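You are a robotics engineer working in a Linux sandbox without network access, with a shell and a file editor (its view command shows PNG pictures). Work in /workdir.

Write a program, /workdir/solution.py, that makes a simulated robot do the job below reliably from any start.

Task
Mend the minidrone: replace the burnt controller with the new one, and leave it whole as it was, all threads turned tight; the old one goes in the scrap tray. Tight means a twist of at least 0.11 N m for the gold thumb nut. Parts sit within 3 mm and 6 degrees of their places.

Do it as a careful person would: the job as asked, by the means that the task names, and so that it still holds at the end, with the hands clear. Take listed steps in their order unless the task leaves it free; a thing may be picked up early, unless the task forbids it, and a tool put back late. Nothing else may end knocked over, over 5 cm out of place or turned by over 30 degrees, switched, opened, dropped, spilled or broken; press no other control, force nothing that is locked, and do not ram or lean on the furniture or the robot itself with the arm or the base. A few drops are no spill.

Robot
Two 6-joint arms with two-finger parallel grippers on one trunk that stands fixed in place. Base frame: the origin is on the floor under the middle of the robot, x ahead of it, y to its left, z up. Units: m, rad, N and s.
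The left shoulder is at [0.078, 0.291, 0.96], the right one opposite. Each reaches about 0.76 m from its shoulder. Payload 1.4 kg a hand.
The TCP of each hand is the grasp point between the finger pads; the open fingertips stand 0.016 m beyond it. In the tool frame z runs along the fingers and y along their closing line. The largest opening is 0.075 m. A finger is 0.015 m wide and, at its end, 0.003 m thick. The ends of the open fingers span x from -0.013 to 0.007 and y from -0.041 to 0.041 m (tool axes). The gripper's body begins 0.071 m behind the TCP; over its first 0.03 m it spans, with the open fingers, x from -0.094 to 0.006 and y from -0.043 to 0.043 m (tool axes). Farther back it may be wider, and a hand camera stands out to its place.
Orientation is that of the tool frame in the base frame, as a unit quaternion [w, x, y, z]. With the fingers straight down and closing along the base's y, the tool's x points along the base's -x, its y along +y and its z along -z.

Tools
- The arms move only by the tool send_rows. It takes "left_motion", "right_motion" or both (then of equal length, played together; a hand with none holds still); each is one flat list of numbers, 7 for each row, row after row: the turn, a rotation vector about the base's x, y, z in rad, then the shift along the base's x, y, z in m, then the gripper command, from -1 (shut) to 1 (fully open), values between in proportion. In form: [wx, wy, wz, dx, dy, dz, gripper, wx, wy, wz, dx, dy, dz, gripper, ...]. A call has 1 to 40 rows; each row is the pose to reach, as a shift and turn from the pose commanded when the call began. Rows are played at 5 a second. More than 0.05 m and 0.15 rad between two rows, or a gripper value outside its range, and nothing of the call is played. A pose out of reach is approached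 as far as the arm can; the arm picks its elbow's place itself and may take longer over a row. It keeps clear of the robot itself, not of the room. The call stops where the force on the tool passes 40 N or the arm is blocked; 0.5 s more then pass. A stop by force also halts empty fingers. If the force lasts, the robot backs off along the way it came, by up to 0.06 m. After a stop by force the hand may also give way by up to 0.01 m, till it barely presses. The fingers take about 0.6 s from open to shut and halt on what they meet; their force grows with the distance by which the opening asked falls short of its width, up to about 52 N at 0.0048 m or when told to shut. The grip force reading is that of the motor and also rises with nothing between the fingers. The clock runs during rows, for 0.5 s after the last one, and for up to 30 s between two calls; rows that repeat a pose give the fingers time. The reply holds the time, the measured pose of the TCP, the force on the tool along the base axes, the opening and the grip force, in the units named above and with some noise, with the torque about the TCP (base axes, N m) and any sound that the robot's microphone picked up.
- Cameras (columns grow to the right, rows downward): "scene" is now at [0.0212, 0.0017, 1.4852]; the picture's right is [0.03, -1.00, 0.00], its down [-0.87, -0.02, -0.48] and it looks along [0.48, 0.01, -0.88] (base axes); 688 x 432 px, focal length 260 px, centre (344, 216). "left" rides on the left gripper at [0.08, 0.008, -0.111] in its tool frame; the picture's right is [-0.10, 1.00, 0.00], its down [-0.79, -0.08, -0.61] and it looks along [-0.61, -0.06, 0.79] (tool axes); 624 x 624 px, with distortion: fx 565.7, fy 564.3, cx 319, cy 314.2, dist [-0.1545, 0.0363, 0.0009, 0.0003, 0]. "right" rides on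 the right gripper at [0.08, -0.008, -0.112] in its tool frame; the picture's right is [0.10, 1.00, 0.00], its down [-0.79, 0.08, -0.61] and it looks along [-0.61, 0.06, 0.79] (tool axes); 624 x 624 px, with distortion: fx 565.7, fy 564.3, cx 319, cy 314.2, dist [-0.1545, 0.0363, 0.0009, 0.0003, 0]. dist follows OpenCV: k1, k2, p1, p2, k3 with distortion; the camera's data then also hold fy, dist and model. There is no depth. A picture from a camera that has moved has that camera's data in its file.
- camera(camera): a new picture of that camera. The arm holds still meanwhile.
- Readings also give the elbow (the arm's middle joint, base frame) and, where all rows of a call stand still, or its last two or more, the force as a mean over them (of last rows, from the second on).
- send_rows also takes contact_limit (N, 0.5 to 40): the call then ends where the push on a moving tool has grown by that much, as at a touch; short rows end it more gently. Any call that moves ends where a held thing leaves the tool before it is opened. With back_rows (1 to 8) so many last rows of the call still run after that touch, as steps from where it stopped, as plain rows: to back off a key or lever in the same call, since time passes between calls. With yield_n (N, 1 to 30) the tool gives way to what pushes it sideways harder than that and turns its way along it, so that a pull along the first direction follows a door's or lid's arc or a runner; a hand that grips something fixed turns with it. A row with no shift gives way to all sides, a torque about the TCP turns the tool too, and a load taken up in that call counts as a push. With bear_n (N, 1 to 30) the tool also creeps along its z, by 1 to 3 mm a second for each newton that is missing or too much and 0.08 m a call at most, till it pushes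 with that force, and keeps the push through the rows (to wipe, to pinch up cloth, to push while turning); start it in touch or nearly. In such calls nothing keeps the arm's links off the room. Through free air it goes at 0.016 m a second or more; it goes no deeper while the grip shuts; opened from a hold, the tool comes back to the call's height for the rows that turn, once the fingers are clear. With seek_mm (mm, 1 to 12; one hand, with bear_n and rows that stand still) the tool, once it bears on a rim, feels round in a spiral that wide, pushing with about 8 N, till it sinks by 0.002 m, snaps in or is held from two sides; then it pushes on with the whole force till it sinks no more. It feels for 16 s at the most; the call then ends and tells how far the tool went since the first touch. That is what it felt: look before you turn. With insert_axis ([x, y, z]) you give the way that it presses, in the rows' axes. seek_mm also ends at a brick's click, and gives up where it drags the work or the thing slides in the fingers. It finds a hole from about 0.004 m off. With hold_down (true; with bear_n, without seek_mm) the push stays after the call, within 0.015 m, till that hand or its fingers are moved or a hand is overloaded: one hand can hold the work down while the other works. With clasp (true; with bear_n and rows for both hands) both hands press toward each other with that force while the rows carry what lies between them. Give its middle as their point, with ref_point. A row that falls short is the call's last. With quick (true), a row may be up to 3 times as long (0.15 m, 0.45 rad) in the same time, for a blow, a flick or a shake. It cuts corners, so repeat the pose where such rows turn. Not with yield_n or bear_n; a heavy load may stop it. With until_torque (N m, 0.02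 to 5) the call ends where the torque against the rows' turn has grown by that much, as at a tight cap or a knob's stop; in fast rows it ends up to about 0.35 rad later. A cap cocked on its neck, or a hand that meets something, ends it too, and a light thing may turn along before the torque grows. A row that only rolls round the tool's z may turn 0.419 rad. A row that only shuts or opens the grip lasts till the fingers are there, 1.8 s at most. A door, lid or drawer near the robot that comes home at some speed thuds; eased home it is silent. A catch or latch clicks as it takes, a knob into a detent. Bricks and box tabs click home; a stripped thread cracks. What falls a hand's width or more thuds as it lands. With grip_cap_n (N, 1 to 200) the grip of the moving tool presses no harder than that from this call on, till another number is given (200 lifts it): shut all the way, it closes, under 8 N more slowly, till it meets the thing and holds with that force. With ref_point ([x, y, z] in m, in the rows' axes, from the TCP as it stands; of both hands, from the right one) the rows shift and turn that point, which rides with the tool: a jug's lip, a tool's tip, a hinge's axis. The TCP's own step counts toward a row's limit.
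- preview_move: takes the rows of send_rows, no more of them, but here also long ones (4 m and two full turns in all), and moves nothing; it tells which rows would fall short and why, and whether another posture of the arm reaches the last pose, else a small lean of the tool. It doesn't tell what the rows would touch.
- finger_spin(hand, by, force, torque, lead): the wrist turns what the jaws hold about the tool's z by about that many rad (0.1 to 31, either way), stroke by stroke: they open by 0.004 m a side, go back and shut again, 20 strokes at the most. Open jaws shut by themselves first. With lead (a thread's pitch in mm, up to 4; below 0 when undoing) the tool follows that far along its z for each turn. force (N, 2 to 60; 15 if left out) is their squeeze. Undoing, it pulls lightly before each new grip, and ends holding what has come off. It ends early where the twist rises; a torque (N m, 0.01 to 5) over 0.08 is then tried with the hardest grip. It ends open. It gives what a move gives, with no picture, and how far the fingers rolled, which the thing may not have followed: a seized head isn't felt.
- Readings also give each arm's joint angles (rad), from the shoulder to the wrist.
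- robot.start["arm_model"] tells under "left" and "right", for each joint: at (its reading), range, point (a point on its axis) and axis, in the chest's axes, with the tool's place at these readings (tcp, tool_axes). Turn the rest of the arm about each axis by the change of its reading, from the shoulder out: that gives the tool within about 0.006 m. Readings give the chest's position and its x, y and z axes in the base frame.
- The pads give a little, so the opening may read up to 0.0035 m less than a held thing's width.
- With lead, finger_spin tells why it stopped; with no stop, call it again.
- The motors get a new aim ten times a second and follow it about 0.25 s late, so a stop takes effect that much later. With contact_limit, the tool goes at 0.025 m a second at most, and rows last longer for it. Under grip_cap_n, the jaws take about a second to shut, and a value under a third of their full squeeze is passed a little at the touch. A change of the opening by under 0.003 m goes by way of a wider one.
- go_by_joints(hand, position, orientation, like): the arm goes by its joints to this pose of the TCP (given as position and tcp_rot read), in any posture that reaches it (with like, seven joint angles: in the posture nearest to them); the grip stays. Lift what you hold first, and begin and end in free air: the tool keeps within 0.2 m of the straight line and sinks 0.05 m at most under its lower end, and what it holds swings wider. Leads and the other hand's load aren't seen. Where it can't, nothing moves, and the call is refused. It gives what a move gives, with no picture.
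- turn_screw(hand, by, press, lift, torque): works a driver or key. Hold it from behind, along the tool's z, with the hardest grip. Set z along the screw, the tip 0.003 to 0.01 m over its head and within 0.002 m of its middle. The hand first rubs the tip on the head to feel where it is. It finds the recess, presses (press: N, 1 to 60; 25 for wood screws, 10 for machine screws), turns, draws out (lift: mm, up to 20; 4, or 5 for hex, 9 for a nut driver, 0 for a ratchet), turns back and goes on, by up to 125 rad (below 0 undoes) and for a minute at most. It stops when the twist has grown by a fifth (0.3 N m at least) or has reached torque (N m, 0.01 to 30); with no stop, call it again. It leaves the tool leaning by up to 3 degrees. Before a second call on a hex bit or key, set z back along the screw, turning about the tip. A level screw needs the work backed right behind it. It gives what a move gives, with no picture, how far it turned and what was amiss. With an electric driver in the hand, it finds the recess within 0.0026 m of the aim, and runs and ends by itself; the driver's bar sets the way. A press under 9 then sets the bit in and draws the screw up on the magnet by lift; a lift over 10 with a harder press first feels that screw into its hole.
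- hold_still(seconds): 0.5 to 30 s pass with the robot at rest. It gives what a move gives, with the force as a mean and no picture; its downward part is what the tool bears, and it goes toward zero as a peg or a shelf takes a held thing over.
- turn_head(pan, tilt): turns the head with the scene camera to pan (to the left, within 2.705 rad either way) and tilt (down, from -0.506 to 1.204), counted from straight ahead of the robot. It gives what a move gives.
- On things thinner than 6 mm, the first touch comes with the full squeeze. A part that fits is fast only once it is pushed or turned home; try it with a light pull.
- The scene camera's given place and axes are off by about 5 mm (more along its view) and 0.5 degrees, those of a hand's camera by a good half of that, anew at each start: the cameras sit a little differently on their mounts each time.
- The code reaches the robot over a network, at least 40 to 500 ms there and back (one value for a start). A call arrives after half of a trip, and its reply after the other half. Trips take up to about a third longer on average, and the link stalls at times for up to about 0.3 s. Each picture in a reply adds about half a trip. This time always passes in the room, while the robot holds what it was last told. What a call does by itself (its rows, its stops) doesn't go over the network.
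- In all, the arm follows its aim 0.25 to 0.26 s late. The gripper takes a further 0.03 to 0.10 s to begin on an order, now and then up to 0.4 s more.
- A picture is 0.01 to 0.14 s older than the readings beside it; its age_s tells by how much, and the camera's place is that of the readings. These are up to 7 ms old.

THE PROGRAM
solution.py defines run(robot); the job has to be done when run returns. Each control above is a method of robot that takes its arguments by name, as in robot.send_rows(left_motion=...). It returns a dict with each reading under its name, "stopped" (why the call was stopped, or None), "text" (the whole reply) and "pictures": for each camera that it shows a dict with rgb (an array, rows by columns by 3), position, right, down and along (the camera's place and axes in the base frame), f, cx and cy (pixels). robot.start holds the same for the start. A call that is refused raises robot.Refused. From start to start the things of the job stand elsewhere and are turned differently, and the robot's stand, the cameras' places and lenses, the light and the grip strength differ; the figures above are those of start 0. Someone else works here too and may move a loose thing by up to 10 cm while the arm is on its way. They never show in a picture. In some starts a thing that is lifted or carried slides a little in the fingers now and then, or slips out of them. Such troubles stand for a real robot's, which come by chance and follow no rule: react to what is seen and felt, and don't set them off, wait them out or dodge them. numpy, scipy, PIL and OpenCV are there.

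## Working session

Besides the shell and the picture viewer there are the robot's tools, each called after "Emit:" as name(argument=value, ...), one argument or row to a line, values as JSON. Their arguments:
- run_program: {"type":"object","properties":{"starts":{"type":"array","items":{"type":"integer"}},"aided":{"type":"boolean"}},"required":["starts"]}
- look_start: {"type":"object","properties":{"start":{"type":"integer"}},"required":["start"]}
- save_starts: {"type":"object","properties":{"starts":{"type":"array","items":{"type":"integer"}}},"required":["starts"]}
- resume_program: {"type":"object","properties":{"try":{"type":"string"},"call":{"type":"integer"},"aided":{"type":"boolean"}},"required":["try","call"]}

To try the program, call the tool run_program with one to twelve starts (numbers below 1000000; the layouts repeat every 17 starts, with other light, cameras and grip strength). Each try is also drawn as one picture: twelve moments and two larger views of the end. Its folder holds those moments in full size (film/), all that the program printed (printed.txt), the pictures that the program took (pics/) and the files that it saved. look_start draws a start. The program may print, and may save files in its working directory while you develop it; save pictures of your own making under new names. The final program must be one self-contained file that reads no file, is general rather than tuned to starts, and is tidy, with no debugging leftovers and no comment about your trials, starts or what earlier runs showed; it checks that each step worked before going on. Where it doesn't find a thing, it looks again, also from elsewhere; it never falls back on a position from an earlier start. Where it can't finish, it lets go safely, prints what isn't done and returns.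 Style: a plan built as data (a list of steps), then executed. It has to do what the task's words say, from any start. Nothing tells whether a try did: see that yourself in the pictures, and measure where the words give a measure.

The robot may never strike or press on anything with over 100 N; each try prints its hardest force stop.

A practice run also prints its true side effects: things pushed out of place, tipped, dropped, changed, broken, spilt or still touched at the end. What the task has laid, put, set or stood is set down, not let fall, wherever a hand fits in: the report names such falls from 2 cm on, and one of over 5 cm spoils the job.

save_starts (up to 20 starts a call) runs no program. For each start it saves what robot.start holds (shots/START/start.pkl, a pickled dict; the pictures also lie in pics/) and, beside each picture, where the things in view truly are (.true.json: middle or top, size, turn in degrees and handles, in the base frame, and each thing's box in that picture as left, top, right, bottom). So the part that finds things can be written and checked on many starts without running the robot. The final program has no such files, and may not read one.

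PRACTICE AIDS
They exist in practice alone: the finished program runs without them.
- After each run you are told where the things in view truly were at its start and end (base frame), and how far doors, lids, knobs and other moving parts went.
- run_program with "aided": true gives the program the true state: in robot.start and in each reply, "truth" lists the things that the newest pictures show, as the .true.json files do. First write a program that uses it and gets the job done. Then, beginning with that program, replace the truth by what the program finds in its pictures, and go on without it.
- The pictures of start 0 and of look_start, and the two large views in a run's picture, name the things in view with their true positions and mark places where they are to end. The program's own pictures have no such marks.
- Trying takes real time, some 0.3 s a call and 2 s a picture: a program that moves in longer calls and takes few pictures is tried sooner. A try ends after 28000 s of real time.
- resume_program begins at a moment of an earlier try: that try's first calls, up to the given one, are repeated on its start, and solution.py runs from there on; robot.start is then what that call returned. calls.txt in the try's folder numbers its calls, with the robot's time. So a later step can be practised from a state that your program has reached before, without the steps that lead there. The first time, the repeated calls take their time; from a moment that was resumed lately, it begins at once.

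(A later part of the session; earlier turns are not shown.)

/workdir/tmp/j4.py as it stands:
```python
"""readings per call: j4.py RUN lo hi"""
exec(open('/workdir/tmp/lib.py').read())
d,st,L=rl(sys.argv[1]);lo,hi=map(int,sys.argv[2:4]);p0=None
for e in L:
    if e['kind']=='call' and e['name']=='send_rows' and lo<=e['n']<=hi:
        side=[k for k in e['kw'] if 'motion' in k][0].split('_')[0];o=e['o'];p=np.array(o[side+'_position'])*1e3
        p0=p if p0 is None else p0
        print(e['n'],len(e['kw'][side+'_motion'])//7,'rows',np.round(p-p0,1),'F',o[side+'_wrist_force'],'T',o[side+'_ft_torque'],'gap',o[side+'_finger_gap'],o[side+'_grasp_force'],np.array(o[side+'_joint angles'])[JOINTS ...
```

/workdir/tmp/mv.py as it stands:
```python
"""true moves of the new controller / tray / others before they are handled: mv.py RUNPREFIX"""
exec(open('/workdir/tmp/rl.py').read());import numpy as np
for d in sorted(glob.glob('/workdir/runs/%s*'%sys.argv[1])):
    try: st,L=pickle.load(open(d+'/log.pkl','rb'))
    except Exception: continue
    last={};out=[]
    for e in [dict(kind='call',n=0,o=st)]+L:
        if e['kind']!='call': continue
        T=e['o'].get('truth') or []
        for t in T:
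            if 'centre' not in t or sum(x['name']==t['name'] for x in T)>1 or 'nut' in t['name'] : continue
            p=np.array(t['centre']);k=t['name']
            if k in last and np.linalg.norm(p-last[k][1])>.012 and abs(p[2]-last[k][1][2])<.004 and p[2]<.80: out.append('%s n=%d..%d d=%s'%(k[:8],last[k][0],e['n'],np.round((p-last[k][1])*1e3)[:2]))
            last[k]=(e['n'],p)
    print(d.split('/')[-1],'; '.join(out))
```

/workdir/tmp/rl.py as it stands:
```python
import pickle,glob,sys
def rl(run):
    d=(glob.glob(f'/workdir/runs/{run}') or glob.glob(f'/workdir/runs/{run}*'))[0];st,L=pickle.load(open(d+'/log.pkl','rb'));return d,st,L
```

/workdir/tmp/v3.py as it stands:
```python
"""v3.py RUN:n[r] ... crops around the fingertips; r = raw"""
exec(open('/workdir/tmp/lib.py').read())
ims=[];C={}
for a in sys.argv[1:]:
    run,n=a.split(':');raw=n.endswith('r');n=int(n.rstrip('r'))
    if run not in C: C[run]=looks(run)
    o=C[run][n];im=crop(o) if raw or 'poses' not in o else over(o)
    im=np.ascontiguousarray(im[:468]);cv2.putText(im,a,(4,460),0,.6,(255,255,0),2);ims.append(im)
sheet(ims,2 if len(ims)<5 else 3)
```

Emit:
run_program(
  starts=[18,20,21,26,27,28,30,31,32,33],
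  aided=true,
)

```text
start 18: the program ran to its end; ended at 883 s after 449 calls; force stops 0; side effects: none; picture: runs/031_start18/film.png
truly, at the start (base frame, m): new controller middle [0.407, -0.203, 0.784], turned -63.0 degrees; purple flight board middle [0.384, -0.04, 0.82], turned -90.0 degrees; canopy plate middle [0.384, -0.04, 0.842], turned -90.0 degrees; gold thumb nut middle [0.384, 0.002, 0.844], turned -90.0 degrees; gold thumb nut middle [0.384, -0.082, 0.844], turned -90.0 degrees; burnt controller middle [0.384, -0.036, 0.811], turned -90.0 degrees; scrap tray top [0.371, 0.132, 0.784], turned 90.0 degrees; minidrone frame middle [0.384, -0.04, 0.815], turned -90.0 degrees; scrap tray middle [0.371, 0.132, 0.794], turned -90.0 degrees; orange left-turning propeller middle [0.576, -0.2, 0.783], turned -171.0 degrees; orange right-turning propeller middle [0.561, -0.342, 0.783], turned -134.0 degrees
truly, at the end (base frame, m): new controller middle [0.385, -0.035, 0.811], turned -90.0 degrees; purple flight board middle [0.385, -0.039, 0.82], turned -90.0 degrees; canopy plate middle [0.33, -0.203, 0.79], turned -89.0 degrees; gold thumb nut middle [0.283, 0.064, 0.789], turned 112.0 degrees; gold thumb nut middle [0.493, -0.228, 0.789], turned -113.0 degrees; burnt controller middle [0.365, 0.133, 0.788], turned -90.0 degrees; scrap tray top [0.371, 0.132, 0.784], turned 90.0 degrees; scrap tray middle [0.371, 0.132, 0.794], turned -90.0 degrees; capacitor middle [0.571, -0.451, 0.79], turned -170.0 degrees; orange right-turning propeller middle [0.561, -0.342, 0.783], turned -134.0 degrees; spare battery connector middle [0.613, -0.453, 0.784], turned 131.0 degrees; minidrone frame middle [0.384, -0.04, 0.815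], turned -90.0 degrees; battery lead middle [0.626, -0.511, 0.79]; purple battery plug middle [0.639, -0.451, 0.784], turned 96.0 degrees; orange left-turning propeller middle [0.576, -0.2, 0.783], turned -171.0 degrees; battery lead middle [0.634, -0.511, 0.79]
truly, parts that move: transmitter model wheel turns from 0 (shut) to 360 (open) degrees: -0 at the start, -0 to -0 on the way, -0 at the end
Trouble: the canopy is not where it was.
Trouble: the canopy is not to be seen.
Trouble: the canopy is not to be seen.
Trouble: the canopy is not to be seen.
Trouble: the canopy is not to be seen.
Trouble: the canopy is not to be seen.
883.0 n=449 UNDONE [('fit', 'canopy')]

start 20: the program ran to its end; ended at 989 s after 504 calls; force stops 0; side effects: none; picture: runs/031_start20/film.png
truly, at the start (base frame, m): new controller middle [0.435, -0.183, 0.784], turned 127.0 degrees; purple flight board middle [0.434, -0.04, 0.82], turned -90.0 degrees; canopy plate middle [0.434, -0.04, 0.842], turned -90.0 degrees; gold thumb nut middle [0.434, 0.002, 0.844], turned -90.0 degrees; gold thumb nut middle [0.434, -0.082, 0.844], turned -90.0 degrees; burnt controller middle [0.434, -0.036, 0.811], turned -90.0 degrees; scrap tray top [0.421, 0.132, 0.784], turned 90.0 degrees; minidrone frame middle [0.434, -0.04, 0.815], turned -90.0 degrees; scrap tray middle [0.421, 0.132, 0.794], turned -90.0 degrees; orange left-turning propeller middle [0.626, -0.2, 0.783], turned -171.0 degrees; orange right-turning propeller middle [0.611, -0.342, 0.783], turned -134.0 degrees
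truly, at the end (base frame, m): new controller middle [0.434, -0.036, 0.811], turned -90.0 degrees; purple flight board middle [0.433, -0.04, 0.82], turned -90.0 degrees; canopy plate middle [0.434, -0.04, 0.842], turned -90.0 degrees; gold thumb nut middle [0.434, 0.002, 0.844], turned 53.0 degrees; gold thumb nut middle [0.434, -0.082, 0.844], turned -166.0 degrees; burnt controller middle [0.422, 0.128, 0.788], turned 2.0 degrees; scrap tray top [0.421, 0.132, 0.784], turned 90.0 degrees; scrap tray middle [0.421, 0.132, 0.794], turned -90.0 degrees; orange right-turning propeller middle [0.611, -0.342, 0.783], turned -134.0 degrees; minidrone frame middle [0.434, -0.04, 0.815], turned -90.0 degrees
truly, parts that move: arm switch turns from -16 (shut) to 16 (open) degrees: -16 at the start, -16 to -16 on the way, -16 at the end; beeper switch turns from -16 (shut) to 16 (open) degrees: -16 at the start, -16 to -16 on the way, -16 at the end; transmitter model wheel turns from 0 (shut) to 360 (open) degrees: -0 at the start, -0 to -0 on the way, -0 at the end
988.6 n=504 MENDED []

start 21: the program ran to its end; ended at 380 s after 165 calls; force stops 0; side effects: none; picture: runs/031_start21/film.png
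truly, at the start (base frame, m): new controller middle [0.502, -0.144, 0.784], turned -99.0 degrees; purple flight board middle [0.534, 0.11, 0.82], turned -90.0 degrees; canopy plate middle [0.534, 0.11, 0.842], turned -90.0 degrees; gold thumb nut middle [0.534, 0.152, 0.844], turned -90.0 degrees; gold thumb nut middle [0.534, 0.068, 0.844], turned -90.0 degrees; burnt controller middle [0.534, 0.114, 0.811], turned -90.0 degrees; scrap tray top [0.521, 0.282, 0.784], turned 90.0 degrees; scrap tray middle [0.521, 0.282, 0.794], turned -90.0 degrees; minidrone frame middle [0.534, 0.11, 0.815], turned -90.0 degrees
truly, at the end (base frame, m): new controller middle [0.502, -0.144, 0.784], turned -99.0 degrees; purple flight board middle [0.542, 0.128, 0.82], turned -23.0 degrees; canopy plate middle [0.542, 0.128, 0.842], turned -23.0 degrees; gold thumb nut middle [0.503, 0.145, 0.849], turned 28.0 degrees; gold thumb nut middle [0.425, 0.089, 0.789], turned -97.0 degrees; burnt controller middle [0.539, 0.129, 0.811], turned -23.0 degrees; scrap tray top [0.521, 0.282, 0.784], turned 90.0 degrees; scrap tray middle [0.521, 0.282, 0.794], turned -90.0 degrees; minidrone frame middle [0.542, 0.129, 0.815], turned -23.0 degrees
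truly, parts that move: transmitter model wheel turns from 0 (shut) to 360 (open) degrees: -0 at the start, -0 to -0 on the way, -0 at the end
Trouble: the arm stopped: stopped in row 17 (left hand): the held thing left the tool; the commanded pose is now the measured one.
Trouble: the jig is not where it was.
Trouble: the jig is not where it was.
Trouble: the jig is not where it was.
Trouble: the jig is not where it was.
379.7 n=165 UNDONE [('unscrew', 'second nut')]

start 26: the program ran to its end; ended at 1041 s after 525 calls; force stops 0; side effects: none; picture: runs/031_start26/film.png
truly, at the start (base frame, m): new controller middle [0.518, -0.189, 0.784], turned -94.0 degrees; purple flight board middle [0.434, -0.04, 0.82], turned -90.0 degrees; canopy plate middle [0.434, -0.04, 0.842], turned -90.0 degrees; gold thumb nut middle [0.434, 0.002, 0.844], turned -90.0 degrees; gold thumb nut middle [0.434, -0.082, 0.844], turned -90.0 degrees; burnt controller middle [0.434, -0.036, 0.811], turned -90.0 degrees; scrap tray top [0.421, 0.132, 0.784], turned 90.0 degrees; scrap tray middle [0.421, 0.132, 0.794], turned -90.0 degrees; minidrone frame middle [0.434, -0.04, 0.815], turned -90.0 degrees; capacitor middle [0.621, -0.451, 0.79], turned -170.0 degrees
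truly, at the end (base frame, m): new controller middle [0.434, -0.036, 0.811], turned -91.0 degrees; purple flight board middle [0.434, -0.04, 0.82], turned -91.0 degrees; canopy plate middle [0.434, -0.04, 0.842], turned -91.0 degrees; gold thumb nut middle [0.434, 0.002, 0.844], turned 10.0 degrees; gold thumb nut middle [0.434, -0.082, 0.844], turned -62.0 degrees; burnt controller middle [0.422, 0.134, 0.788], turned 0.0 degrees; scrap tray top [0.421, 0.132, 0.784], turned 90.0 degrees; scrap tray middle [0.421, 0.132, 0.794], turned -90.0 degrees; capacitor middle [0.621, -0.451, 0.79], turned -170.0 degrees; orange right-turning propeller middle [0.611, -0.342, 0.783], turned -134.0 degrees; minidrone frame middle [0.434, -0.04, 0.815], turned -90.0 degrees; spare battery connector middle [0.663, -0.453, 0.784], turned 131.0 degrees; battery lead middle [0.676, -0.511, 0.79]; purple battery plug middle [0.689, -0.451, 0.784], turned 96.0 degrees; orange left-turning propeller middle [0.626, -0.2, 0.783], turned -171.0 degrees; battery lead middle [0.684, -0.511, 0.79]
Trouble: the first nut does not come to lie on the bench.
Trouble: the arm stopped: stopped in row 10 (right hand): the held thing left the tool; the commanded pose is now the measured one.
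Trouble: the second nut is not where it was.
1040.6 n=525 MENDED []

start 27: the program ran to its end; ended at 1300 s after 522 calls; force stops 0; side effects: none; picture: runs/031_start27/film.png
truly, at the start (base frame, m): new controller middle [0.451, -0.248, 0.784], turned 17.0 degrees; purple flight board middle [0.434, -0.04, 0.82], turned -90.0 degrees; canopy plate middle [0.434, -0.04, 0.842], turned -90.0 degrees; gold thumb nut middle [0.434, 0.002, 0.844], turned -90.0 degrees; gold thumb nut middle [0.434, -0.082, 0.844], turned -90.0 degrees; burnt controller middle [0.434, -0.036, 0.811], turned -90.0 degrees; scrap tray top [0.421, 0.132, 0.784], turned 90.0 degrees; scrap tray middle [0.421, 0.132, 0.794], turned -90.0 degrees; minidrone frame middle [0.434, -0.04, 0.815], turned -90.0 degrees; orange left-turning propeller middle [0.626, -0.2, 0.783], turned -171.0 degrees; orange right-turning propeller middle [0.611, -0.342, 0.783], turned -134.0 degrees
truly, at the end (base frame, m): new controller middle [0.434, -0.036, 0.811], turned -91.0 degrees; purple flight board middle [0.434, -0.04, 0.82], turned -91.0 degrees; canopy plate middle [0.434, -0.04, 0.842], turned -91.0 degrees; gold thumb nut middle [0.434, 0.002, 0.844], turned -57.0 degrees; gold thumb nut middle [0.434, -0.082, 0.844], turned -50.0 degrees; burnt controller middle [0.421, 0.132, 0.788], turned -1.0 degrees; scrap tray top [0.421, 0.132, 0.784], turned 90.0 degrees; scrap tray middle [0.421, 0.132, 0.794], turned -90.0 degrees; capacitor middle [0.621, -0.451, 0.79], turned -170.0 degrees; orange right-turning propeller middle [0.611, -0.342, 0.783], turned -134.0 degrees; minidrone frame middle [0.434, -0.04, 0.815], turned -90.0 degrees; spare battery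 connector middle [0.663, -0.453, 0.784], turned 131.0 degrees
truly, parts that move: transmitter model wheel turns from 0 (shut) to 360 (open) degrees: -0 at the start, -0 to -0 on the way, -0 at the end; beeper switch turns from -16 (shut) to 16 (open) degrees: -16 at the start, -16 to -16 on the way, -16 at the end
Trouble: the new controller is not to be seen.
1300.2 n=522 MENDED []

start 28: the program ran to its end; ended at 981 s after 455 calls; force stops 0; side effects: none; picture: runs/031_start28/film.png
truly, at the start (base frame, m): new controller middle [0.364, -0.166, 0.784], turned -28.0 degrees; purple flight board middle [0.434, 0.01, 0.82], turned -90.0 degrees; canopy plate middle [0.434, 0.01, 0.842], turned -90.0 degrees; gold thumb nut middle [0.434, 0.052, 0.844], turned -90.0 degrees; gold thumb nut middle [0.434, -0.032, 0.844], turned -90.0 degrees; burnt controller middle [0.434, 0.014, 0.811], turned -90.0 degrees; scrap tray top [0.421, 0.182, 0.784], turned 90.0 degrees; scrap tray middle [0.421, 0.182, 0.794], turned -90.0 degrees; minidrone frame middle [0.434, 0.01, 0.815], turned -90.0 degrees
truly, at the end (base frame, m): new controller middle [0.434, 0.014, 0.811], turned -92.0 degrees; purple flight board middle [0.434, 0.01, 0.82], turned -90.0 degrees; canopy plate middle [0.434, 0.01, 0.842], turned -91.0 degrees; gold thumb nut middle [0.434, 0.052, 0.844], turned 79.0 degrees; gold thumb nut middle [0.434, -0.032, 0.844], turned -50.0 degrees; burnt controller middle [0.417, 0.183, 0.788], turned 0.0 degrees; scrap tray top [0.421, 0.182, 0.784], turned 90.0 degrees; scrap tray middle [0.421, 0.182, 0.794], turned -90.0 degrees; capacitor middle [0.621, -0.401, 0.79], turned -170.0 degrees; orange right-turning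 propeller middle [0.611, -0.292, 0.783], turned -134.0 degrees; spare battery connector middle [0.663, -0.403, 0.784], turned 131.0 degrees; battery lead middle [0.676, -0.461, 0.79]; battery lead middle [0.683, -0.461, 0.79]; purple battery plug middle [0.689, -0.401, 0.784], turned 96.0 degrees; purple flight battery middle [0.67, -0.545, 0.795], turned -92.0 degrees
truly, parts that move: beeper switch turns from -16 (shut) to 16 (open) degrees: -16 at the start, -16 to -16 on the way, -16 at the end
980.7 n=455 MENDED []

start 30: the program ran to its end; ended at 1015 s after 548 calls; force stops 0; side effects: none; picture: runs/031_start30/film.png
truly, at the start (base frame, m): new controller middle [0.306, -0.237, 0.784], turned 4.0 degrees; purple flight board middle [0.384, -0.09, 0.82], turned -90.0 degrees; canopy plate middle [0.384, -0.09, 0.842], turned -90.0 degrees; gold thumb nut middle [0.384, -0.048, 0.844], turned -90.0 degrees; gold thumb nut middle [0.384, -0.132, 0.844], turned -90.0 degrees; burnt controller middle [0.384, -0.086, 0.811], turned -90.0 degrees; scrap tray top [0.371, 0.082, 0.784], turned 90.0 degrees; scrap tray middle [0.371, 0.082, 0.794], turned -90.0 degrees; minidrone frame middle [0.384, -0.09, 0.815], turned -90.0 degrees; orange left-turning propeller middle [0.576, -0.25, 0.783], turned -171.0 degrees; orange right-turning propeller middle [0.561, -0.392, 0.783], turned -134.0 degrees; capacitor middle [0.571, -0.501, 0.79], turned -170.0 degrees; green left-turning propeller middle [0.665, -0.342, 0.783], turned 152.0 degrees
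truly, at the end (base frame, m): new controller middle [0.384, -0.086, 0.811], turned -91.0 degrees; purple flight board middle [0.383, -0.09, 0.82], turned -91.0 degrees; canopy plate middle [0.384, -0.09, 0.842], turned -91.0 degrees; gold thumb nut middle [0.384, -0.048, 0.844], turned -61.0 degrees; gold thumb nut middle [0.384, -0.132, 0.844], turned 31.0 degrees; burnt controller middle [0.374, 0.081, 0.788], turned 180.0 degrees; scrap tray top [0.371, 0.082, 0.784], turned 90.0 degrees; orange right-turning propeller middle [0.561, -0.392, 0.783], turned -134.0 degrees; minidrone frame middle [0.384, -0.09, 0.815], turned -91.0 degrees; orange left-turning propeller middle [0.576, -0.25, 0.783], turned -171.0 degrees; scrap tray middle [0.371, 0.082, 0.794], turned -90.0 degrees; purple battery plug middle [0.639, -0.501, 0.784], turned 96.0 degrees; battery lead middle [0.626, -0.561, 0.79]; battery lead middle [0.633, -0.561, 0.79]; green left-turning propeller middle [0.665, -0.342, 0.783], turned 152.0 degrees; purple flight battery middle [0.62, -0.645, 0.795], turned -92.0 degrees
truly, parts that move: beeper switch turns from -16 (shut) to 16 (open) degrees: -16 at the start, -16 to -16 on the way, -16 at the end; transmitter model wheel turns from 0 (shut) to 360 (open) degrees: -0 at the start, -0 to -0 on the way, -0 at the end; arm switch turns from -16 (shut) to 16 (open) degrees: -16 at the start, -16 to -16 on the way, -16 at the end
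Trouble: the new controller does not come to lie on the bench.
Trouble: the new controller does not come to lie on the bench.
1015.3 n=548 MENDED []

start 31: the program ran to its end; ended at 1006 s after 510 calls; force stops 0; side effects: none; picture: runs/031_start31/film.png
truly, at the start (base frame, m): new controller middle [0.505, -0.108, 0.784], turned 49.0 degrees; purple flight board middle [0.484, 0.06, 0.82], turned -90.0 degrees; canopy plate middle [0.484, 0.06, 0.842], turned -90.0 degrees; gold thumb nut middle [0.484, 0.102, 0.844], turned -90.0 degrees; gold thumb nut middle [0.484, 0.018, 0.844], turned -90.0 degrees; burnt controller middle [0.484, 0.064, 0.811], turned -90.0 degrees; scrap tray top [0.471, 0.232, 0.784], turned 90.0 degrees; scrap tray middle [0.471, 0.232, 0.794], turned -90.0 degrees; minidrone frame middle [0.484, 0.06, 0.815], turned -90.0 degrees
truly, at the end (base frame, m): new controller middle [0.484, 0.065, 0.811], turned -91.0 degrees; purple flight board middle [0.483, 0.061, 0.82], turned -91.0 degrees; canopy plate middle [0.484, 0.06, 0.842], turned -91.0 degrees; gold thumb nut middle [0.484, 0.102, 0.844], turned 62.0 degrees; gold thumb nut middle [0.484, 0.018, 0.844], turned -58.0 degrees; burnt controller middle [0.466, 0.234, 0.788], turned 0.0 degrees; scrap tray top [0.471, 0.232, 0.784], turned 90.0 degrees; scrap tray middle [0.471, 0.232, 0.794], turned -90.0 degrees; capacitor middle [0.671, -0.351, 0.79], turned -170.0 degrees; minidrone frame middle [0.484, 0.06, 0.815], turned -91.0 degrees
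truly, parts that move: beeper switch turns from -16 (shut) to 16 (open) degrees: -16 at the start, -16 to -16 on the way, -16 at the end; roll stick turns from 0 (shut) to 22 (open) degrees: -0 at the start, -0 to -0 on the way, -0 at the end
1005.5 n=510 MENDED []

start 32: the program ran to its end; ended at 1076 s after 493 calls; force stops 0; side effects: none; picture: runs/031_start32/film.png
truly, at the start (base frame, m): new controller middle [0.486, -0.058, 0.784], turned -153.0 degrees; purple flight board middle [0.434, 0.11, 0.82], turned -90.0 degrees; canopy plate middle [0.434, 0.11, 0.842], turned -90.0 degrees; gold thumb nut middle [0.434, 0.152, 0.844], turned -90.0 degrees; gold thumb nut middle [0.434, 0.068, 0.844], turned -90.0 degrees; burnt controller middle [0.434, 0.114, 0.811], turned -90.0 degrees; scrap tray top [0.421, 0.282, 0.784], turned 90.0 degrees; capacitor middle [0.621, -0.301, 0.79], turned -170.0 degrees; scrap tray middle [0.421, 0.282, 0.794], turned -90.0 degrees; orange right-turning propeller middle [0.611, -0.192, 0.783], turned -134.0 degrees; spare battery connector middle [0.663, -0.303, 0.784], turned 131.0 degrees; minidrone frame middle [0.434, 0.11, 0.815], turned -90.0 degrees; battery lead middle [0.676, -0.361, 0.79]; battery lead middle [0.683, -0.361, 0.79]; purple battery plug middle [0.689, -0.301, 0.784], turned 96.0 degrees; purple flight battery middle [0.67, -0.445, 0.795], turned -92.0 degrees
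truly, at the end (base frame, m): new controller middle [0.434, 0.115, 0.811], turned -91.0 degrees; purple flight board middle [0.434, 0.111, 0.82], turned -91.0 degrees; canopy plate middle [0.434, 0.11, 0.842], turned -90.0 degrees; gold thumb nut middle [0.434, 0.152, 0.844], turned -41.0 degrees; gold thumb nut middle [0.434, 0.068, 0.844], turned -52.0 degrees; burnt controller middle [0.421, 0.283, 0.788], turned 0.0 degrees; scrap tray top [0.421, 0.282, 0.784], turned 90.0 degrees; scrap tray middle [0.421, 0.282, 0.794], turned -90.0 degrees; minidrone frame middle [0.434, 0.11, 0.815], turned -90.0 degrees; capacitor middle [0.621, -0.301, 0.79], turned -170.0 degrees; purple flight battery middle [0.67, -0.445, 0.795], turned -92.0 degrees; battery lead middle [0.676, -0.361, 0.79]; spare battery connector middle [0.663, -0.303, 0.784], turned 131.0 degrees
truly, parts that move: beeper switch turns from -16 (shut) to 16 (open) degrees: -16 at the start, -16 to -16 on the way, -16 at the end
1075.9 n=493 MENDED []

start 33: the program ran to its end; ended at 1486 s after 614 calls; force stops 0; side effects: none; picture: runs/031_start33/film.png
truly, at the start (base frame, m): new controller middle [0.407, -0.141, 0.784], turned -49.0 degrees; purple flight board middle [0.484, 0.06, 0.82], turned -90.0 degrees; canopy plate middle [0.484, 0.06, 0.842], turned -90.0 degrees; gold thumb nut middle [0.484, 0.102, 0.844], turned -90.0 degrees; gold thumb nut middle [0.484, 0.018, 0.844], turned -90.0 degrees; burnt controller middle [0.484, 0.064, 0.811], turned -90.0 degrees; scrap tray top [0.471, 0.232, 0.784], turned 90.0 degrees; scrap tray middle [0.471, 0.232, 0.794], turned -90.0 degrees; minidrone frame middle [0.484, 0.06, 0.815], turned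 -90.0 degrees
truly, at the end (base frame, m): new controller middle [0.484, 0.064, 0.811], turned -90.0 degrees; purple flight board middle [0.484, 0.06, 0.82], turned -90.0 degrees; canopy plate middle [0.484, 0.061, 0.842], turned -91.0 degrees; gold thumb nut middle [0.484, 0.102, 0.844], turned 61.0 degrees; gold thumb nut middle [0.484, 0.018, 0.844], turned 10.0 degrees; burnt controller middle [0.468, 0.234, 0.788], turned 0.0 degrees; scrap tray top [0.471, 0.232, 0.784], turned 90.0 degrees; scrap tray middle [0.471, 0.232, 0.794], turned -90.0 degrees; minidrone frame middle [0.484, 0.06, 0.815], turned -90.0 degrees; capacitor middle [0.671, -0.351, 0.79], turned -170.0 degrees
truly, parts that move: beeper switch turns from -16 (shut) to 16 (open) degrees: -16 at the start, -16 to -16 on the way, -16 at the end
Trouble: the fingers do not get round the flight board.
1485.4 n=614 MENDED []
```

```bash
cd /workdir; python3 tmp/mv.py 031; echo "#### 21"; grep -n -B22 -A6 "STOPPED" runs/031_start21/trace.txt | cut -c1-200; echo "#### 18"; sed -n '/===== fit canopy/,$p' runs/031_start18/trace.txt | head -40 | cut -c1-200;  grep -A14 "===== set_aside canopy" runs/031_start18/trace.txt | grep -E "route|set down"
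```

```text
031_start18 
031_start20 
031_start21 
031_start26 
031_start27 
031_start28 
031_start30 
031_start31 
031_start32 
031_start33 
#### 21
113-284.0 n=125 wind 2.64 [2.2 0.6 0.1]
114-290.8 n=127    look jig jig:111/125 fra:145/184 bur:11/12 fli:3/5 can:56/76 sec:60/70 jump [ 0.1  0.2 -0.1]
115-290.8 n=127 wind 2.88 [-0.3 -0.8  0.1]
116-297.8 n=129    look jig jig:109/124 fra:151/191 bur:13/13 fli:6/6 can:59/74 sec:58/70 jump [0.3 0.  0.1]
117-297.8 n=129 wind 3.07 [-1.2  0.  -0.2]
118-304.7 n=131    look jig jig:110/126 fra:140/185 bur:10/11 fli:4/5 can:58/72 sec:57/70 jump [0.1 0.1 0.1]
119-304.7 n=131 wind 3.37 [-0.6  0.8 -0.7]
120-311.5 n=133    look jig jig:112/126 fra:136/180 bur:11/12 fli:3/4 can:61/75 sec:59/70 jump [-0.5 -0.2 -0.1]
121-311.5 n=133 wind 3.85 [ 0.3 -0.4 -0.9]
122-318.3 n=135    look jig jig:112/127 fra:143/189 bur:11/12 fli:6/6 can:60/75 sec:61/70 jump [ 0.2 -0.  -0.1]
123-318.3 n=135 wind 4.12 [-1.1  0.8 -0.2]
124-325.1 n=137    look jig jig:111/125 fra:138/181 bur:11/12 fli:5/5 can:59/75 sec:57/70 jump [ 0.2 -0.1  0.3]
125-325.1 n=137 wind 4.24 [ 0.3 -1.2 -0.5]
126-326.6 n=138 gap 0.019
127-330.8 n=140    look jig jig:55/64 fra:82/116 bur:9/13 fli:36/36 can:69/79 sec:37/44 jump [ 0.6  1.6 -0.6]
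128-330.8 n=140 pulled 5.0 5.5 [-0.6  0.2  1.4]
129-336.8 n=144    look jig jig:110/124 fra:144/185 bur:12/13 fli:5/5 can:66/77 sec:57/70 jump [-1.  -1.3  0.4]
130-338.4 n=145 gap 0.019
131-342.6 n=147    look jig jig:23/60 fra:80/113 bur:9/12 fli:28/30 can:61/80 sec:37/44 jump [ 0.1  6.4 -5.8]
132-342.6 n=147 pulled 5.8 5.1 [1.2 3.4 2.5]
133-348.5 n=151    look jig jig:46/123 fra:97/179 bur:13/14 fli:2/6 can:49/76 sec:36/70 jump [ 1.1 -3.1 -1.5]
134-350.2 n=152 gap 0.018
135:354.0 n=153 STOPPED stopped in row 17 (left hand): the held thing left the tool; the commanded pose is now the measured one
136-355.1 n=154 TROUBLE the arm stopped: stopped in row 17 (left hand): the held thing left the tool; the commanded pose is now the measured one play:597 < comes_off:1313 < unscrew:1406
137-355.1 n=154    truth [('gold t', [-31.0, 35.0, 69.0], 28.0, 0), ('gold t', [-109.0, -21.0, 9.0], -97.0, 0)]
138-358.5 n=156 stroke left [ 0.34 -1.6   1.  ]
139-362.9 n=157 REALIGN [   2.  -85.  207.  -63.   -8. -293.]
140-362.9 n=158 weak look 60 [[ 63.2624 116.    ]
141- [ 14.5036 216.    ]
#### 18
542.8 n=253 ===== fit canopy
547.5 n=255 find canopy False 0.43 0.0
547.5 n=255 find canopy [ 4.2 -2.8] 0.43 -3.14
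550.7 n=257 find canopy False 0.47 -0.01
550.7 n=257 find canopy [0.  1.4] 0.47 3.14
553.6 n=259 find canopy False 0.44 -0.01
553.6 n=259 find canopy [ 0. -0.] 0.44 -0.01
557.1 n=261 find canopy False 0.47 -0.01
557.1 n=261 find canopy [-79.2  -6.4] 0.46 -0.01
560.7 n=263 find canopy False 0.42 -0.01
560.7 n=263 find canopy [3.7 5.3] 0.42 -0.01
563.7 n=265 find canopy False 0.46 -0.0
563.7 n=265 find canopy [-0.  0.] 0.46 3.14
567.3 n=267 find canopy False 0.32 -0.01
567.3 n=267 find canopy [  3.7 -75.9] 0.32 3.14
570.6 n=269 find canopy False 0.45 0.0
570.6 n=269 find canopy [ 1.4 -7. ] 0.45 0.0
573.5 n=271 find canopy False 0.47 0.0
573.5 n=271 find canopy [0. 0.] 0.48 0.0
578.0 n=273 find canopy False 0.38 -0.01
578.0 n=273 find canopy [82.1  3.1] 0.38 -0.01
582.0 n=275 find canopy False 0.44 0.0
582.0 n=275 find canopy [ 1.4 -7. ] 0.44 -0.0
584.8 n=277 find canopy False 0.46 0.0
584.8 n=277 find canopy [1.4 1.4] 0.47 3.14
588.5 n=279 find canopy False 0.39 0.0
588.5 n=279 find canopy [ 1.4 71.4] 0.4 0.0
591.9 n=281 find canopy False 0.44 -0.01
591.9 n=281 find canopy [2.8 8.4] 0.45 -0.01
594.9 n=283 find canopy False 0.43 -0.01
594.9 n=283 find canopy [ 0.  -0.6] 0.47 -0.01
604.5 n=288 find canopy False 0.39 -0.0
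604.5 n=288 find canopy [1.4 0. ] 0.39 3.14
607.9 n=290 find canopy False 0.44 -0.0
607.9 n=290 find canopy [1.9 0.3] 0.44 3.14
610.6 n=292 find canopy False 0.42 -0.0
610.6 n=292 find canopy [ 0. -0.] 0.42 -0.01
610.6 n=292 TROUBLE the canopy is not to be seen find:1050 < fetch:1219 < fit:1472
610.6 n=292    truth [('canopy', [-54.0, -163.0, 10.0], -89.0, 0)]
614.4 n=294 find canopy False 0.37 0.0
297.4 n=106 route canopy right [ -56. -160.    0.] -0.01 1.57
321.7 n=118 set down canopy [ -56. -160.] -0.01 room 20.0
```

```bash
cd /workdir && python3 tmp/v3.py 031_start21:140 031_start21:144 031_start21:147 031_start21:151 031_start18:257 031_start18:261; python3 tmp/j4.py 031_start21 137 154 | cut -c1-200; python3 - <<'EOF'
exec(open('/workdir/tmp/rl.py').read());import numpy as np
d,st,L=rl('031_start21');last=None
for e in L:
    if e['kind']=='call' and (136<e['n']<156):
        print(e['n'],e['name'],[(t['name'][:6],np.round((np.array(t['centre'])-[.534,.11,.78])*1e3).tolist(),t['yaw'],t['tilt']) for t in e['o'].get('truth') or [] if t['name'] in('minidrone frame','gold thumb nut') and 'centre' in t and t['centre'][2]>.8])
EOF
```

```text
138 3 rows [0. 0. 0.] F [-9.4, 2.0, 0.0] T [-0.01, -0.06, 0.01] gap 0.0188 27.9 [ 0.272  0.956  0.869  1.258  1.248 -1.41 ] 
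139 17 rows [ -2.7 -10.9   2. ] F [-8.4, 4.1, -3.6] T [-0.06, -0.05, -0.1] gap 0.018 27.1 [0.349 0.949 0.874 1.26  1.916 1.456] 
141 4 rows [ -1.6 -11.6   1.7] F [7.8, -3.1, 3.5] T [-0.08, 0.22, 0.0] gap 0.018 26.9 [0.353 0.942 0.888 1.244 1.929 1.459] 
142 3 rows [ -2.1 -11.1   1. ] F [-1.8, 1.1, -0.8] T [-0.02, 0.01, 0.01] gap 0.0339 0.0 [0.353 0.942 0.892 1.244 1.929 1.459] 
143 12 rows [-0.9  0.  -0.1] F [-10.2, 1.5, -0.9] T [0.05, -0.08, 0.05] gap 0.0339 0.0 [ 0.278  0.948  0.885  1.248  1.262 -1.405] 
145 3 rows [-0.2 -0.4  0.9] F [-7.1, 1.1, 1.3] T [0.01, -0.08, 0.01] gap 0.0189 28.0 [ 0.278  0.946  0.881  1.248  1.262 -1.405] 
146 17 rows [ -0.7 -10.7   9.2] F [-9.3, 5.0, -2.0] T [-0.1, -0.02, -0.09] gap 0.0189 27.4 [0.349 0.944 0.857 1.271 1.922 1.45 ] 
148 4 rows [  0.3 -12.3  10.1] F [7.4, -1.9, 3.8] T [-0.02, 0.2, -0.08] gap 0.0189 28.2 [0.358 0.944 0.853 1.271 1.941 1.459] 
149 3 rows [ -3.5 -10.2   5.4] F [-2.0, 0.3, -0.5] T [-0.02, -0.01, 0.03] gap 0.0337 0.1 [0.356 0.944 0.873 1.269 1.941 1.457] 
150 12 rows [ 0.3 -5.9  5.5] F [-9.6, 1.4, -1.5] T [0.06, -0.12, 0.09] gap 0.0337 0.2 [ 0.288  0.953  0.852  1.267  1.26  -1.4  ] 
152 3 rows [-0.1 -6.2  6.5] F [-5.2, 0.9, -1.0] T [0.0, -0.08, 0.0] gap 0.0178 28.8 [ 0.29   0.953  0.848  1.271  1.262 -1.401] 
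153 18 rows [-9.2 -9.  -2. ] F [7.3, -3.6, -0.6] T [0.08, 0.0, 0.08] gap 0.0011 0.1 [0.353 0.925 0.935 1.169 1.899 1.082] stopped in row 17 (left hand): the held thing left the tool; the commanded pos
137 camera [('gold t', [0.0, 43.0, 68.0], 75.0, 0), ('minidr', [0.0, 1.0, 35.0], -90.0, 0)]
138 send_rows [('gold t', [0.0, 43.0, 68.0], 74.0, 0), ('minidr', [0.0, 1.0, 35.0], -90.0, 0)]
139 send_rows [('gold t', [0.0, 43.0, 70.0], -138.0, 0), ('minidr', [0.0, 1.0, 36.0], -90.0, 0)]
140 camera [('gold t', [0.0, 43.0, 70.0], -138.0, 0), ('minidr', [0.0, 1.0, 36.0], -90.0, 0)]
141 send_rows [('gold t', [0.0, 43.0, 69.0], -138.0, 0), ('minidr', [0.0, 1.0, 35.0], -90.0, 0)]
142 send_rows [('gold t', [0.0, 43.0, 69.0], -138.0, 0), ('minidr', [0.0, 1.0, 35.0], -90.0, 0)]
143 send_rows [('gold t', [0.0, 43.0, 69.0], -146.0, 0), ('minidr', [0.0, 1.0, 35.0], -90.0, 0)]
144 camera [('gold t', [0.0, 43.0, 69.0], -146.0, 0), ('minidr', [0.0, 1.0, 35.0], -90.0, 0)]
145 send_rows [('gold t', [0.0, 43.0, 69.0], -146.0, 0), ('minidr', [0.0, 1.0, 35.0], -90.0, 0)]
146 send_rows [('gold t', [1.0, 41.0, 77.0], 14.0, 0), ('minidr', [2.0, -1.0, 43.0], -89.0, 0)]
147 camera [('gold t', [1.0, 41.0, 77.0], 14.0, 0), ('minidr', [2.0, -1.0, 43.0], -89.0, 0)]
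148 send_rows [('gold t', [1.0, 41.0, 77.0], 14.0, 1), ('minidr', [2.0, -1.0, 43.0], -89.0, 0)]
149 send_rows [('gold t', [1.0, 41.0, 77.0], 14.0, 0), ('minidr', [2.0, -1.0, 43.0], -89.0, 0)]
150 send_rows [('gold t', [0.0, 41.0, 77.0], -34.0, 0), ('minidr', [1.0, -1.0, 43.0], -89.0, 0)]
151 camera [('gold t', [0.0, 41.0, 77.0], -34.0, 0), ('minidr', [1.0, -1.0, 43.0], -89.0, 0)]
152 send_rows [('gold t', [0.0, 41.0, 77.0], -32.0, 0), ('minidr', [1.0, -1.0, 43.0], -88.0, 0)]
153 send_rows [('gold t', [-31.0, 35.0, 69.0], 28.0, 0), ('minidr', [7.0, 19.0, 35.0], -22.0, 0)]
154 hold_still [('gold t', [-31.0, 35.0, 69.0], 28.0, 0), ('minidr', [7.0, 19.0, 35.0], -22.0, 0)]
155 send_rows [('gold t', [-31.0, 35.0, 69.0], 28.0, 0), ('minidr', [7.0, 19.0, 35.0], -22.0, 0)]
```

View /workdir/tmp/a.png

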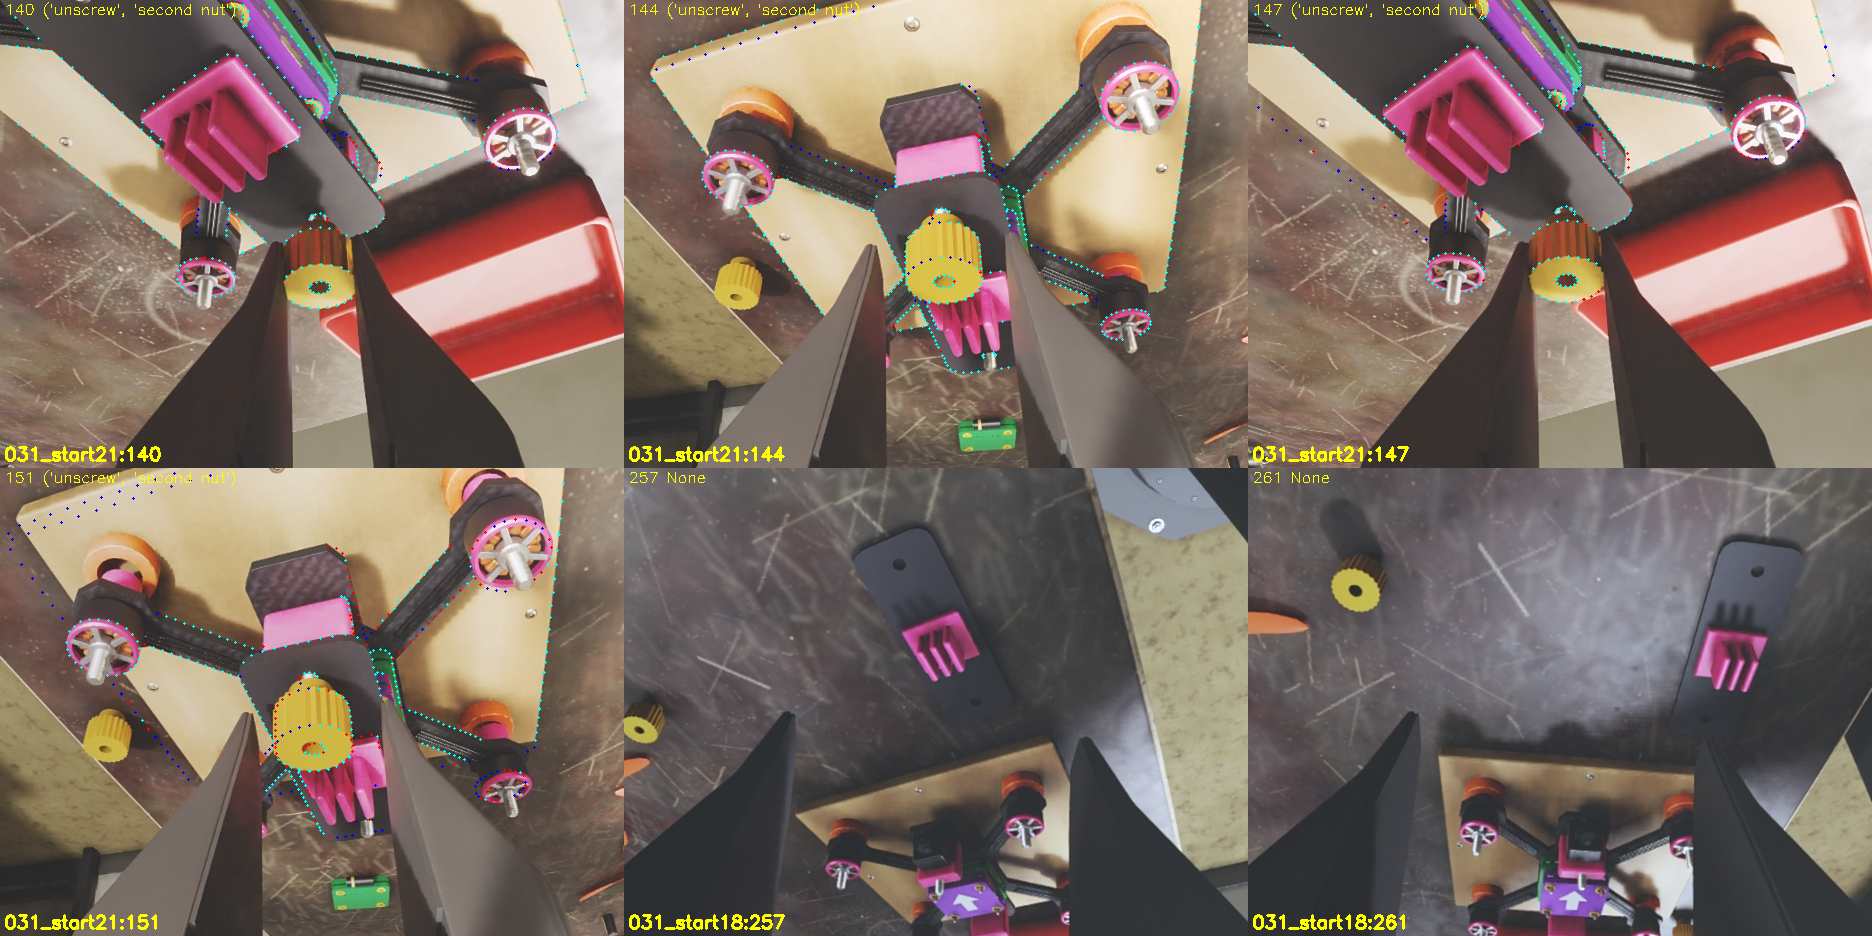

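```bash
cd /workdir && for s in 26 27 30 33; do echo "#### $s"; grep -n -B10 -A5 "TROUBLE" runs/031_start$s/trace.txt | grep -v "way round" | cut -c1-170; done | head -190; cat tmp/fs.py
```

```text
#### 26
42-132.8 n=42 gap 0.018
43-137.3 n=44    look jig jig:78/102 fra:119/176 bur:15/26 fli:47/58 can:36/84 fir:30/44 sec:65/70 jump [0.3 0.8 0.6]
44-137.3 n=44 pulled 4.4 12.5 [-0.1 -1.5  0.5]
45-139.7 n=46    look jig jig:85/89 fra:116/173 bur:14/25 fli:46/54 can:40/90 fir:33/44 sec:68/70 jump [ 0.6  2.3 -0.8]
46-139.7 n=46 ===== set_aside first nut
47-139.7 n=46 set down first nut [-16. 104.] 0.0 room 12.0
48-144.5 n=48    look jig jig:38/42 fra:38/54 bur:0/0 fli:0/0 can:15/16 fir:34/44 sec:39/70 jump [ 0.1 -2.  -7.7]
49-148.1 n=50 press 26.2 31.3
50-149.4 n=51 press 21.2 30.9
51-151.7 n=54 refit first nut 0.794 0.798 [ 0.2 -0.  -0.4 -0.  -4.1  0.1]
52:151.7 n=54 TROUBLE the first nut does not come to lie on the bench set_down:1268 < set_aside:1415
53-151.7 n=54    truth [('gold t', [0.0, 42.0, 64.0], -90.0, 0), ('gold t', [-19.0, 101.0, 46.0], -66.0, 0)]
54-155.7 n=56 set down first nut [-80. 104.] 0.0 room 12.0
55-159.2 n=58    look jig jig:27/30 fra:26/34 bur:0/0 fli:0/0 can:3/5 fir:32/44 sec:0/0 jump [0.2 1.8 2.5]
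56-162.7 n=60 press 17.6 20.9
57-164.0 n=61 press 12.6 15.7
--
180-460.5 n=210    look new controller new:141/162 jump [ 0.1  0.2 -3.2]
181-460.5 n=210 route new controller right [-0. -0. 26.] 0.0 1.51
182-465.4 n=212    look new controller new:85/162 jump [-0.1  0.3 -2.6]
183-468.9 n=214    look new controller new:90/162 jump [-0.   0.   0.2]
184-468.9 n=214 servo [-0.3  0.9  2.6  0.5 -7.   2.1]
185-472.9 n=217 lowered 0.3
186-472.9 n=218    look new controller new:107/162 jump [0. 0. 0.]
187-472.9 n=218 straddle [ 0.2  0.2  0.3 -1.7  0.5  0.7]
188-474.5 n=219 gap 0.043
189-479.1 n=221 STOPPED stopped in row 10 (right hand): the held thing left the tool; the commanded pose is now the measured one
190:480.2 n=222 TROUBLE the arm stopped: stopped in row 10 (right hand): the held thing left the tool; the commanded pose is now the measured one play:597 < travel:635 < 
191-480.2 n=222    truth [('new co', [89.0, -151.0, 4.0], -93.0, 0), ('burnt ', [-12.0, 174.0, 8.0], 0.0, 0)]
192-486.2 n=226 find new controller False 0.78 -0.03
194-486.2 n=226    look new controller new:127/162 jump [-0.2 -0.1 -1.9]
195-486.2 n=226 route new controller right [-0. -0. 26.] 0.0 1.53
--
356-813.4 n=412    look jig jig:51/53 fra:52/110 new:0/27 fli:14/55 can:40/82 fir:65/70 jump [-0.5 -1.2  0.2]
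357-813.4 n=412 tight 0.01 0.942
358-813.4 n=412    truth [('gold t', [-106.0, 42.0, 9.0], -25.0, 0), ('gold t', [0.0, -42.0, 64.0], -62.0, 0)]
359-815.9 n=413 ===== screw_on second nut
360-819.2 n=415 find second nut False 0.88 0.08
361-819.2 n=415    look second nut sec:61/70 jump [0.  0.  1.2]
362-819.2 n=415 route second nut left [ 0. 42. 54.] -0.77 -0.01
363-830.0 n=418 weak look 60 [[ 9.9834 70.    ]]
364-830.0 n=418 weak look 90 [[ 9.3702 70.    ]]
365-830.0 n=418 weak look 0 [[ 5.2071 70.    ]]
366:830.0 n=418 TROUBLE the second nut is not where it was look:947 < straddle:1174 < pick:1203 < fetch:1226 < catch_thread:1328 < screw_on:1492
367-830.0 n=418    truth [('gold t', [-117.0, -18.0, 9.0], 8.0, 0), ('gold t', [0.0, -42.0, 64.0], -62.0, 0)]
368-836.1 n=422 find second nut False 0.16 -0.02
369-839.0 n=424 find second nut False 0.1 -0.04
370-842.0 n=426 find second nut False 0.18 -0.02
371-842.0 n=426 find second nut [ -11.2 -128.8] 0.91 0.01
#### 27
155-510.4 n=187 press 3.6 6.4
156-512.0 n=188 press -1.4 6.0
157-517.5 n=192    look scrap tray scr:31/58 bur:103/154 jump [-0.2 -0.8 -3.4]
158-517.5 n=192 in the tray [-3.2 -0.3  9.6] 0.673
159-517.5 n=192 ===== fit new controller
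160-522.6 n=194 find new controller False 0.1 0.01
161-534.0 n=197 find new controller False 0.1 0.09
162-537.8 n=199 find new controller False 0.11 0.01
163-541.8 n=201 find new controller False 0.12 0.14
164-545.7 n=203 find new controller False 0.08 -0.0
165:552.9 n=206 TROUBLE the new controller is not to be seen find:1050 < fetch:1219 < fit:1472
166-552.9 n=206    truth [('new co', [17.0, -208.0, 4.0], 17.0, 0), ('burnt ', [-13.0, 172.0, 8.0], -1.0, 0)]
167-558.5 n=208 find new controller False 0.08 0.02
168-562.2 n=210 find new controller False 0.08 -0.0
169-565.9 n=212 find new controller False 0.09 -0.06
170-569.9 n=214 find new controller False 0.11 0.1
#### 30
174-405.6 n=196    look new controller new:139/154 jump [ 0.   0.  -0.1]
175-405.6 n=196 straddle [-1.1 -0.6 -0.4  0.2  7.3  0.2]
176-406.9 n=197 gap 0.042
177-408.9 n=198 set down new controller [ -64. -144.] 0.78 room 24.0
178-413.7 n=200    look jig jig:43/46 fra:9/9 new:124/137 jump [-9.1  0.7  7. ]
179-417.3 n=202 press 14.9 14.5
180-418.4 n=203 press 9.9 9.4
181-419.6 n=204 press 4.9 7.9
182-420.8 n=205 press -0.1 7.4
183-424.0 n=208 refit new controller 0.912 0.922 [-0.1  0.1 -0.1 -9.2  3.9  1.5]
184:424.0 n=208 TROUBLE the new controller does not come to lie on the bench set_down:1268 < fetch:1229 < fit:1472
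185-424.0 n=208    truth [('new co', [-59.0, -141.0, 43.0], -45.0, 0), ('burnt ', [-10.0, 171.0, 8.0], 180.0, 0)]
186-427.5 n=210 set down new controller [ -72. -224.] 0.78 room 20.0
187-434.4 n=214 press 14.5 14.3
188-435.6 n=215 press 9.5 9.2
189-436.8 n=216 press 4.5 6.8
190-437.9 n=217 press -0.5 6.1
191-441.1 n=220 refit new controller 0.912 0.925 [ -0.1   0.1  -0.3 -16.8  -0.5   2.4]
192:441.1 n=220 TROUBLE the new controller does not come to lie on the bench set_down:1268 < put_aside:1236 < fetch:1217 < fit:1472
193-441.1 n=220    truth [('new co', [-68.0, -223.0, 44.0], -45.0, 1), ('burnt ', [-10.0, 171.0, 8.0], 180.0, 0)]
194-444.7 n=222 set down new controller [  88. -192.] 0.78 room 20.0
195-451.9 n=226 press 15.6 17.1
196-453.1 n=227 press 10.6 12.1
197-454.2 n=228 press 5.6 8.0
#### 33
252-810.6 n=310 servo [  4.8  -1.2   3.8  -6.4 -17.2   5.4]
253-814.9 n=312    look flight board fli:164/186 jump [ 0.1 -0.  -1.1]
254-814.9 n=312 servo [-3.7  1.3 -4.6  6.4 15.9 -5.6]
255-819.3 n=314    look flight board fli:165/186 jump [-0.1  0.   0.8]
256-819.3 n=314 servo [ 0.5 -1.2 -2.   1.9 -4.3  3.8]
257-825.5 n=317 lowered -1.5
258-832.4 n=321 lowered 3.8
259-839.0 n=325 lowered 0.2
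260-839.0 n=326    look flight board fli:164/186 jump [ 0.1 -0.  -1. ]
261-839.0 n=326 straddle [-2.7  0.1 -0.8  5.9 10.   2.4]
262:842.2 n=327 TROUBLE the fingers do not get round the flight board straddle:1186 < pick:1203 < fetch:1226 < fit:1472
263-842.2 n=327    truth [('purple', [109.0, 94.0, 4.0], 0.0, 0)]
264-850.5 n=331 find flight board False 0.88 0.01
266-850.5 n=331    look flight board fli:164/186 jump [ 0.   0.1 -1.9]
267-850.5 n=331 route flight board left [ 0. -0. 35.] 0.0 -0.0
"""true and false shares for parts on the bench"""
exec(open('/workdir/tmp/lib.py').read())
import random;random.seed(1)
class A:
    def __init__(s,o): s.mount=o['mount'];s.eye=o['eye'];s.gap=o['gap']
    def screens(s): return [p@s.mount for p in hand_bodies(s.gap)]
K={'flight board':BOARD,'new controller':CONTROLLER,'canopy':CANOPY,'first nut':NUT,'second nut':NUT,'scrap tray':TRAY}
D=[];W=[]
for run in '028_start0 028_start2 028_start5 028_start6 028_start7 028_start12 028_start4 028_start8'.split():
    O=looks(run)
    for n,o in sorted(O.items()):
        if 'poses' in o and len(o['poses'])==1 and list(o['poses'])[0] in K: D.append((run,n,list(o['poses'])[0],o))
    if run in('028_start6','028_start12'):
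        for n,name in {'028_start6':[(168,'flight board'),(230,'new controller'),(236,'new controller')],'028_start12':[(214,'flight board'),(220,'flight board')]}[run]:
            prev=[o for m,o in sorted(O.items()) if m<n and 'poses' in o and name in o['poses']][-1];W.append((run,n,name,O[n],prev))
def rim(k,h): return k._replace(model=k.model+[mark(box(h,h,.0036),.0086,ANY)])
V={'plain':K,'rim':dict(K,**{'flight board':rim(BOARD,.02),'new controller':rim(CONTROLLER,.0215)})}
def fit(kind,o,geo,span):
    t=Thing('x',kind,play=STANDING if kind is NUT else LYING);f=track(View(pic(o)),[t],geo['seen'],A(geo),span);return share_of([t],f),f
for vn,KK in V.items():
  for name in ('flight board','new controller')+(('canopy','first nut','scrap tray') if vn=='plain' else ()):
    own=[d for d in D if K[d[2]] is K[name]];oth=[d for d in D if K[d[2]] is not K[name]]
    T=[fit(KK[name],d[3],d[3],20)[0] for d in own];F=[fit(KK[name],random.choice(oth)[3],random.choice(own)[3],90)[0] for _ in range(60)]
    print(vn,name,len(T),'true',np.round(np.sort(T)[:6],2),'median',round(np.median(T),2),'false',np.round(np.sort(F)[-6:],2),'median',round(np.median(F),2))
  for run,n,name,o,prev in W:
    v=View(pic(o));geo=dict(prev);a=prev['state']['arms'][prev['side']]
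    geo['eye']=prev['eye']@inv(View(pic(prev)).given)@v.given;geo['seen']=inv(geo['eye'])@level(prev['poses'][name],BENCH);geo['gap']=.075
    print('  ',run,n,round(fit(KK[name],o,geo,90)[0],2))
```

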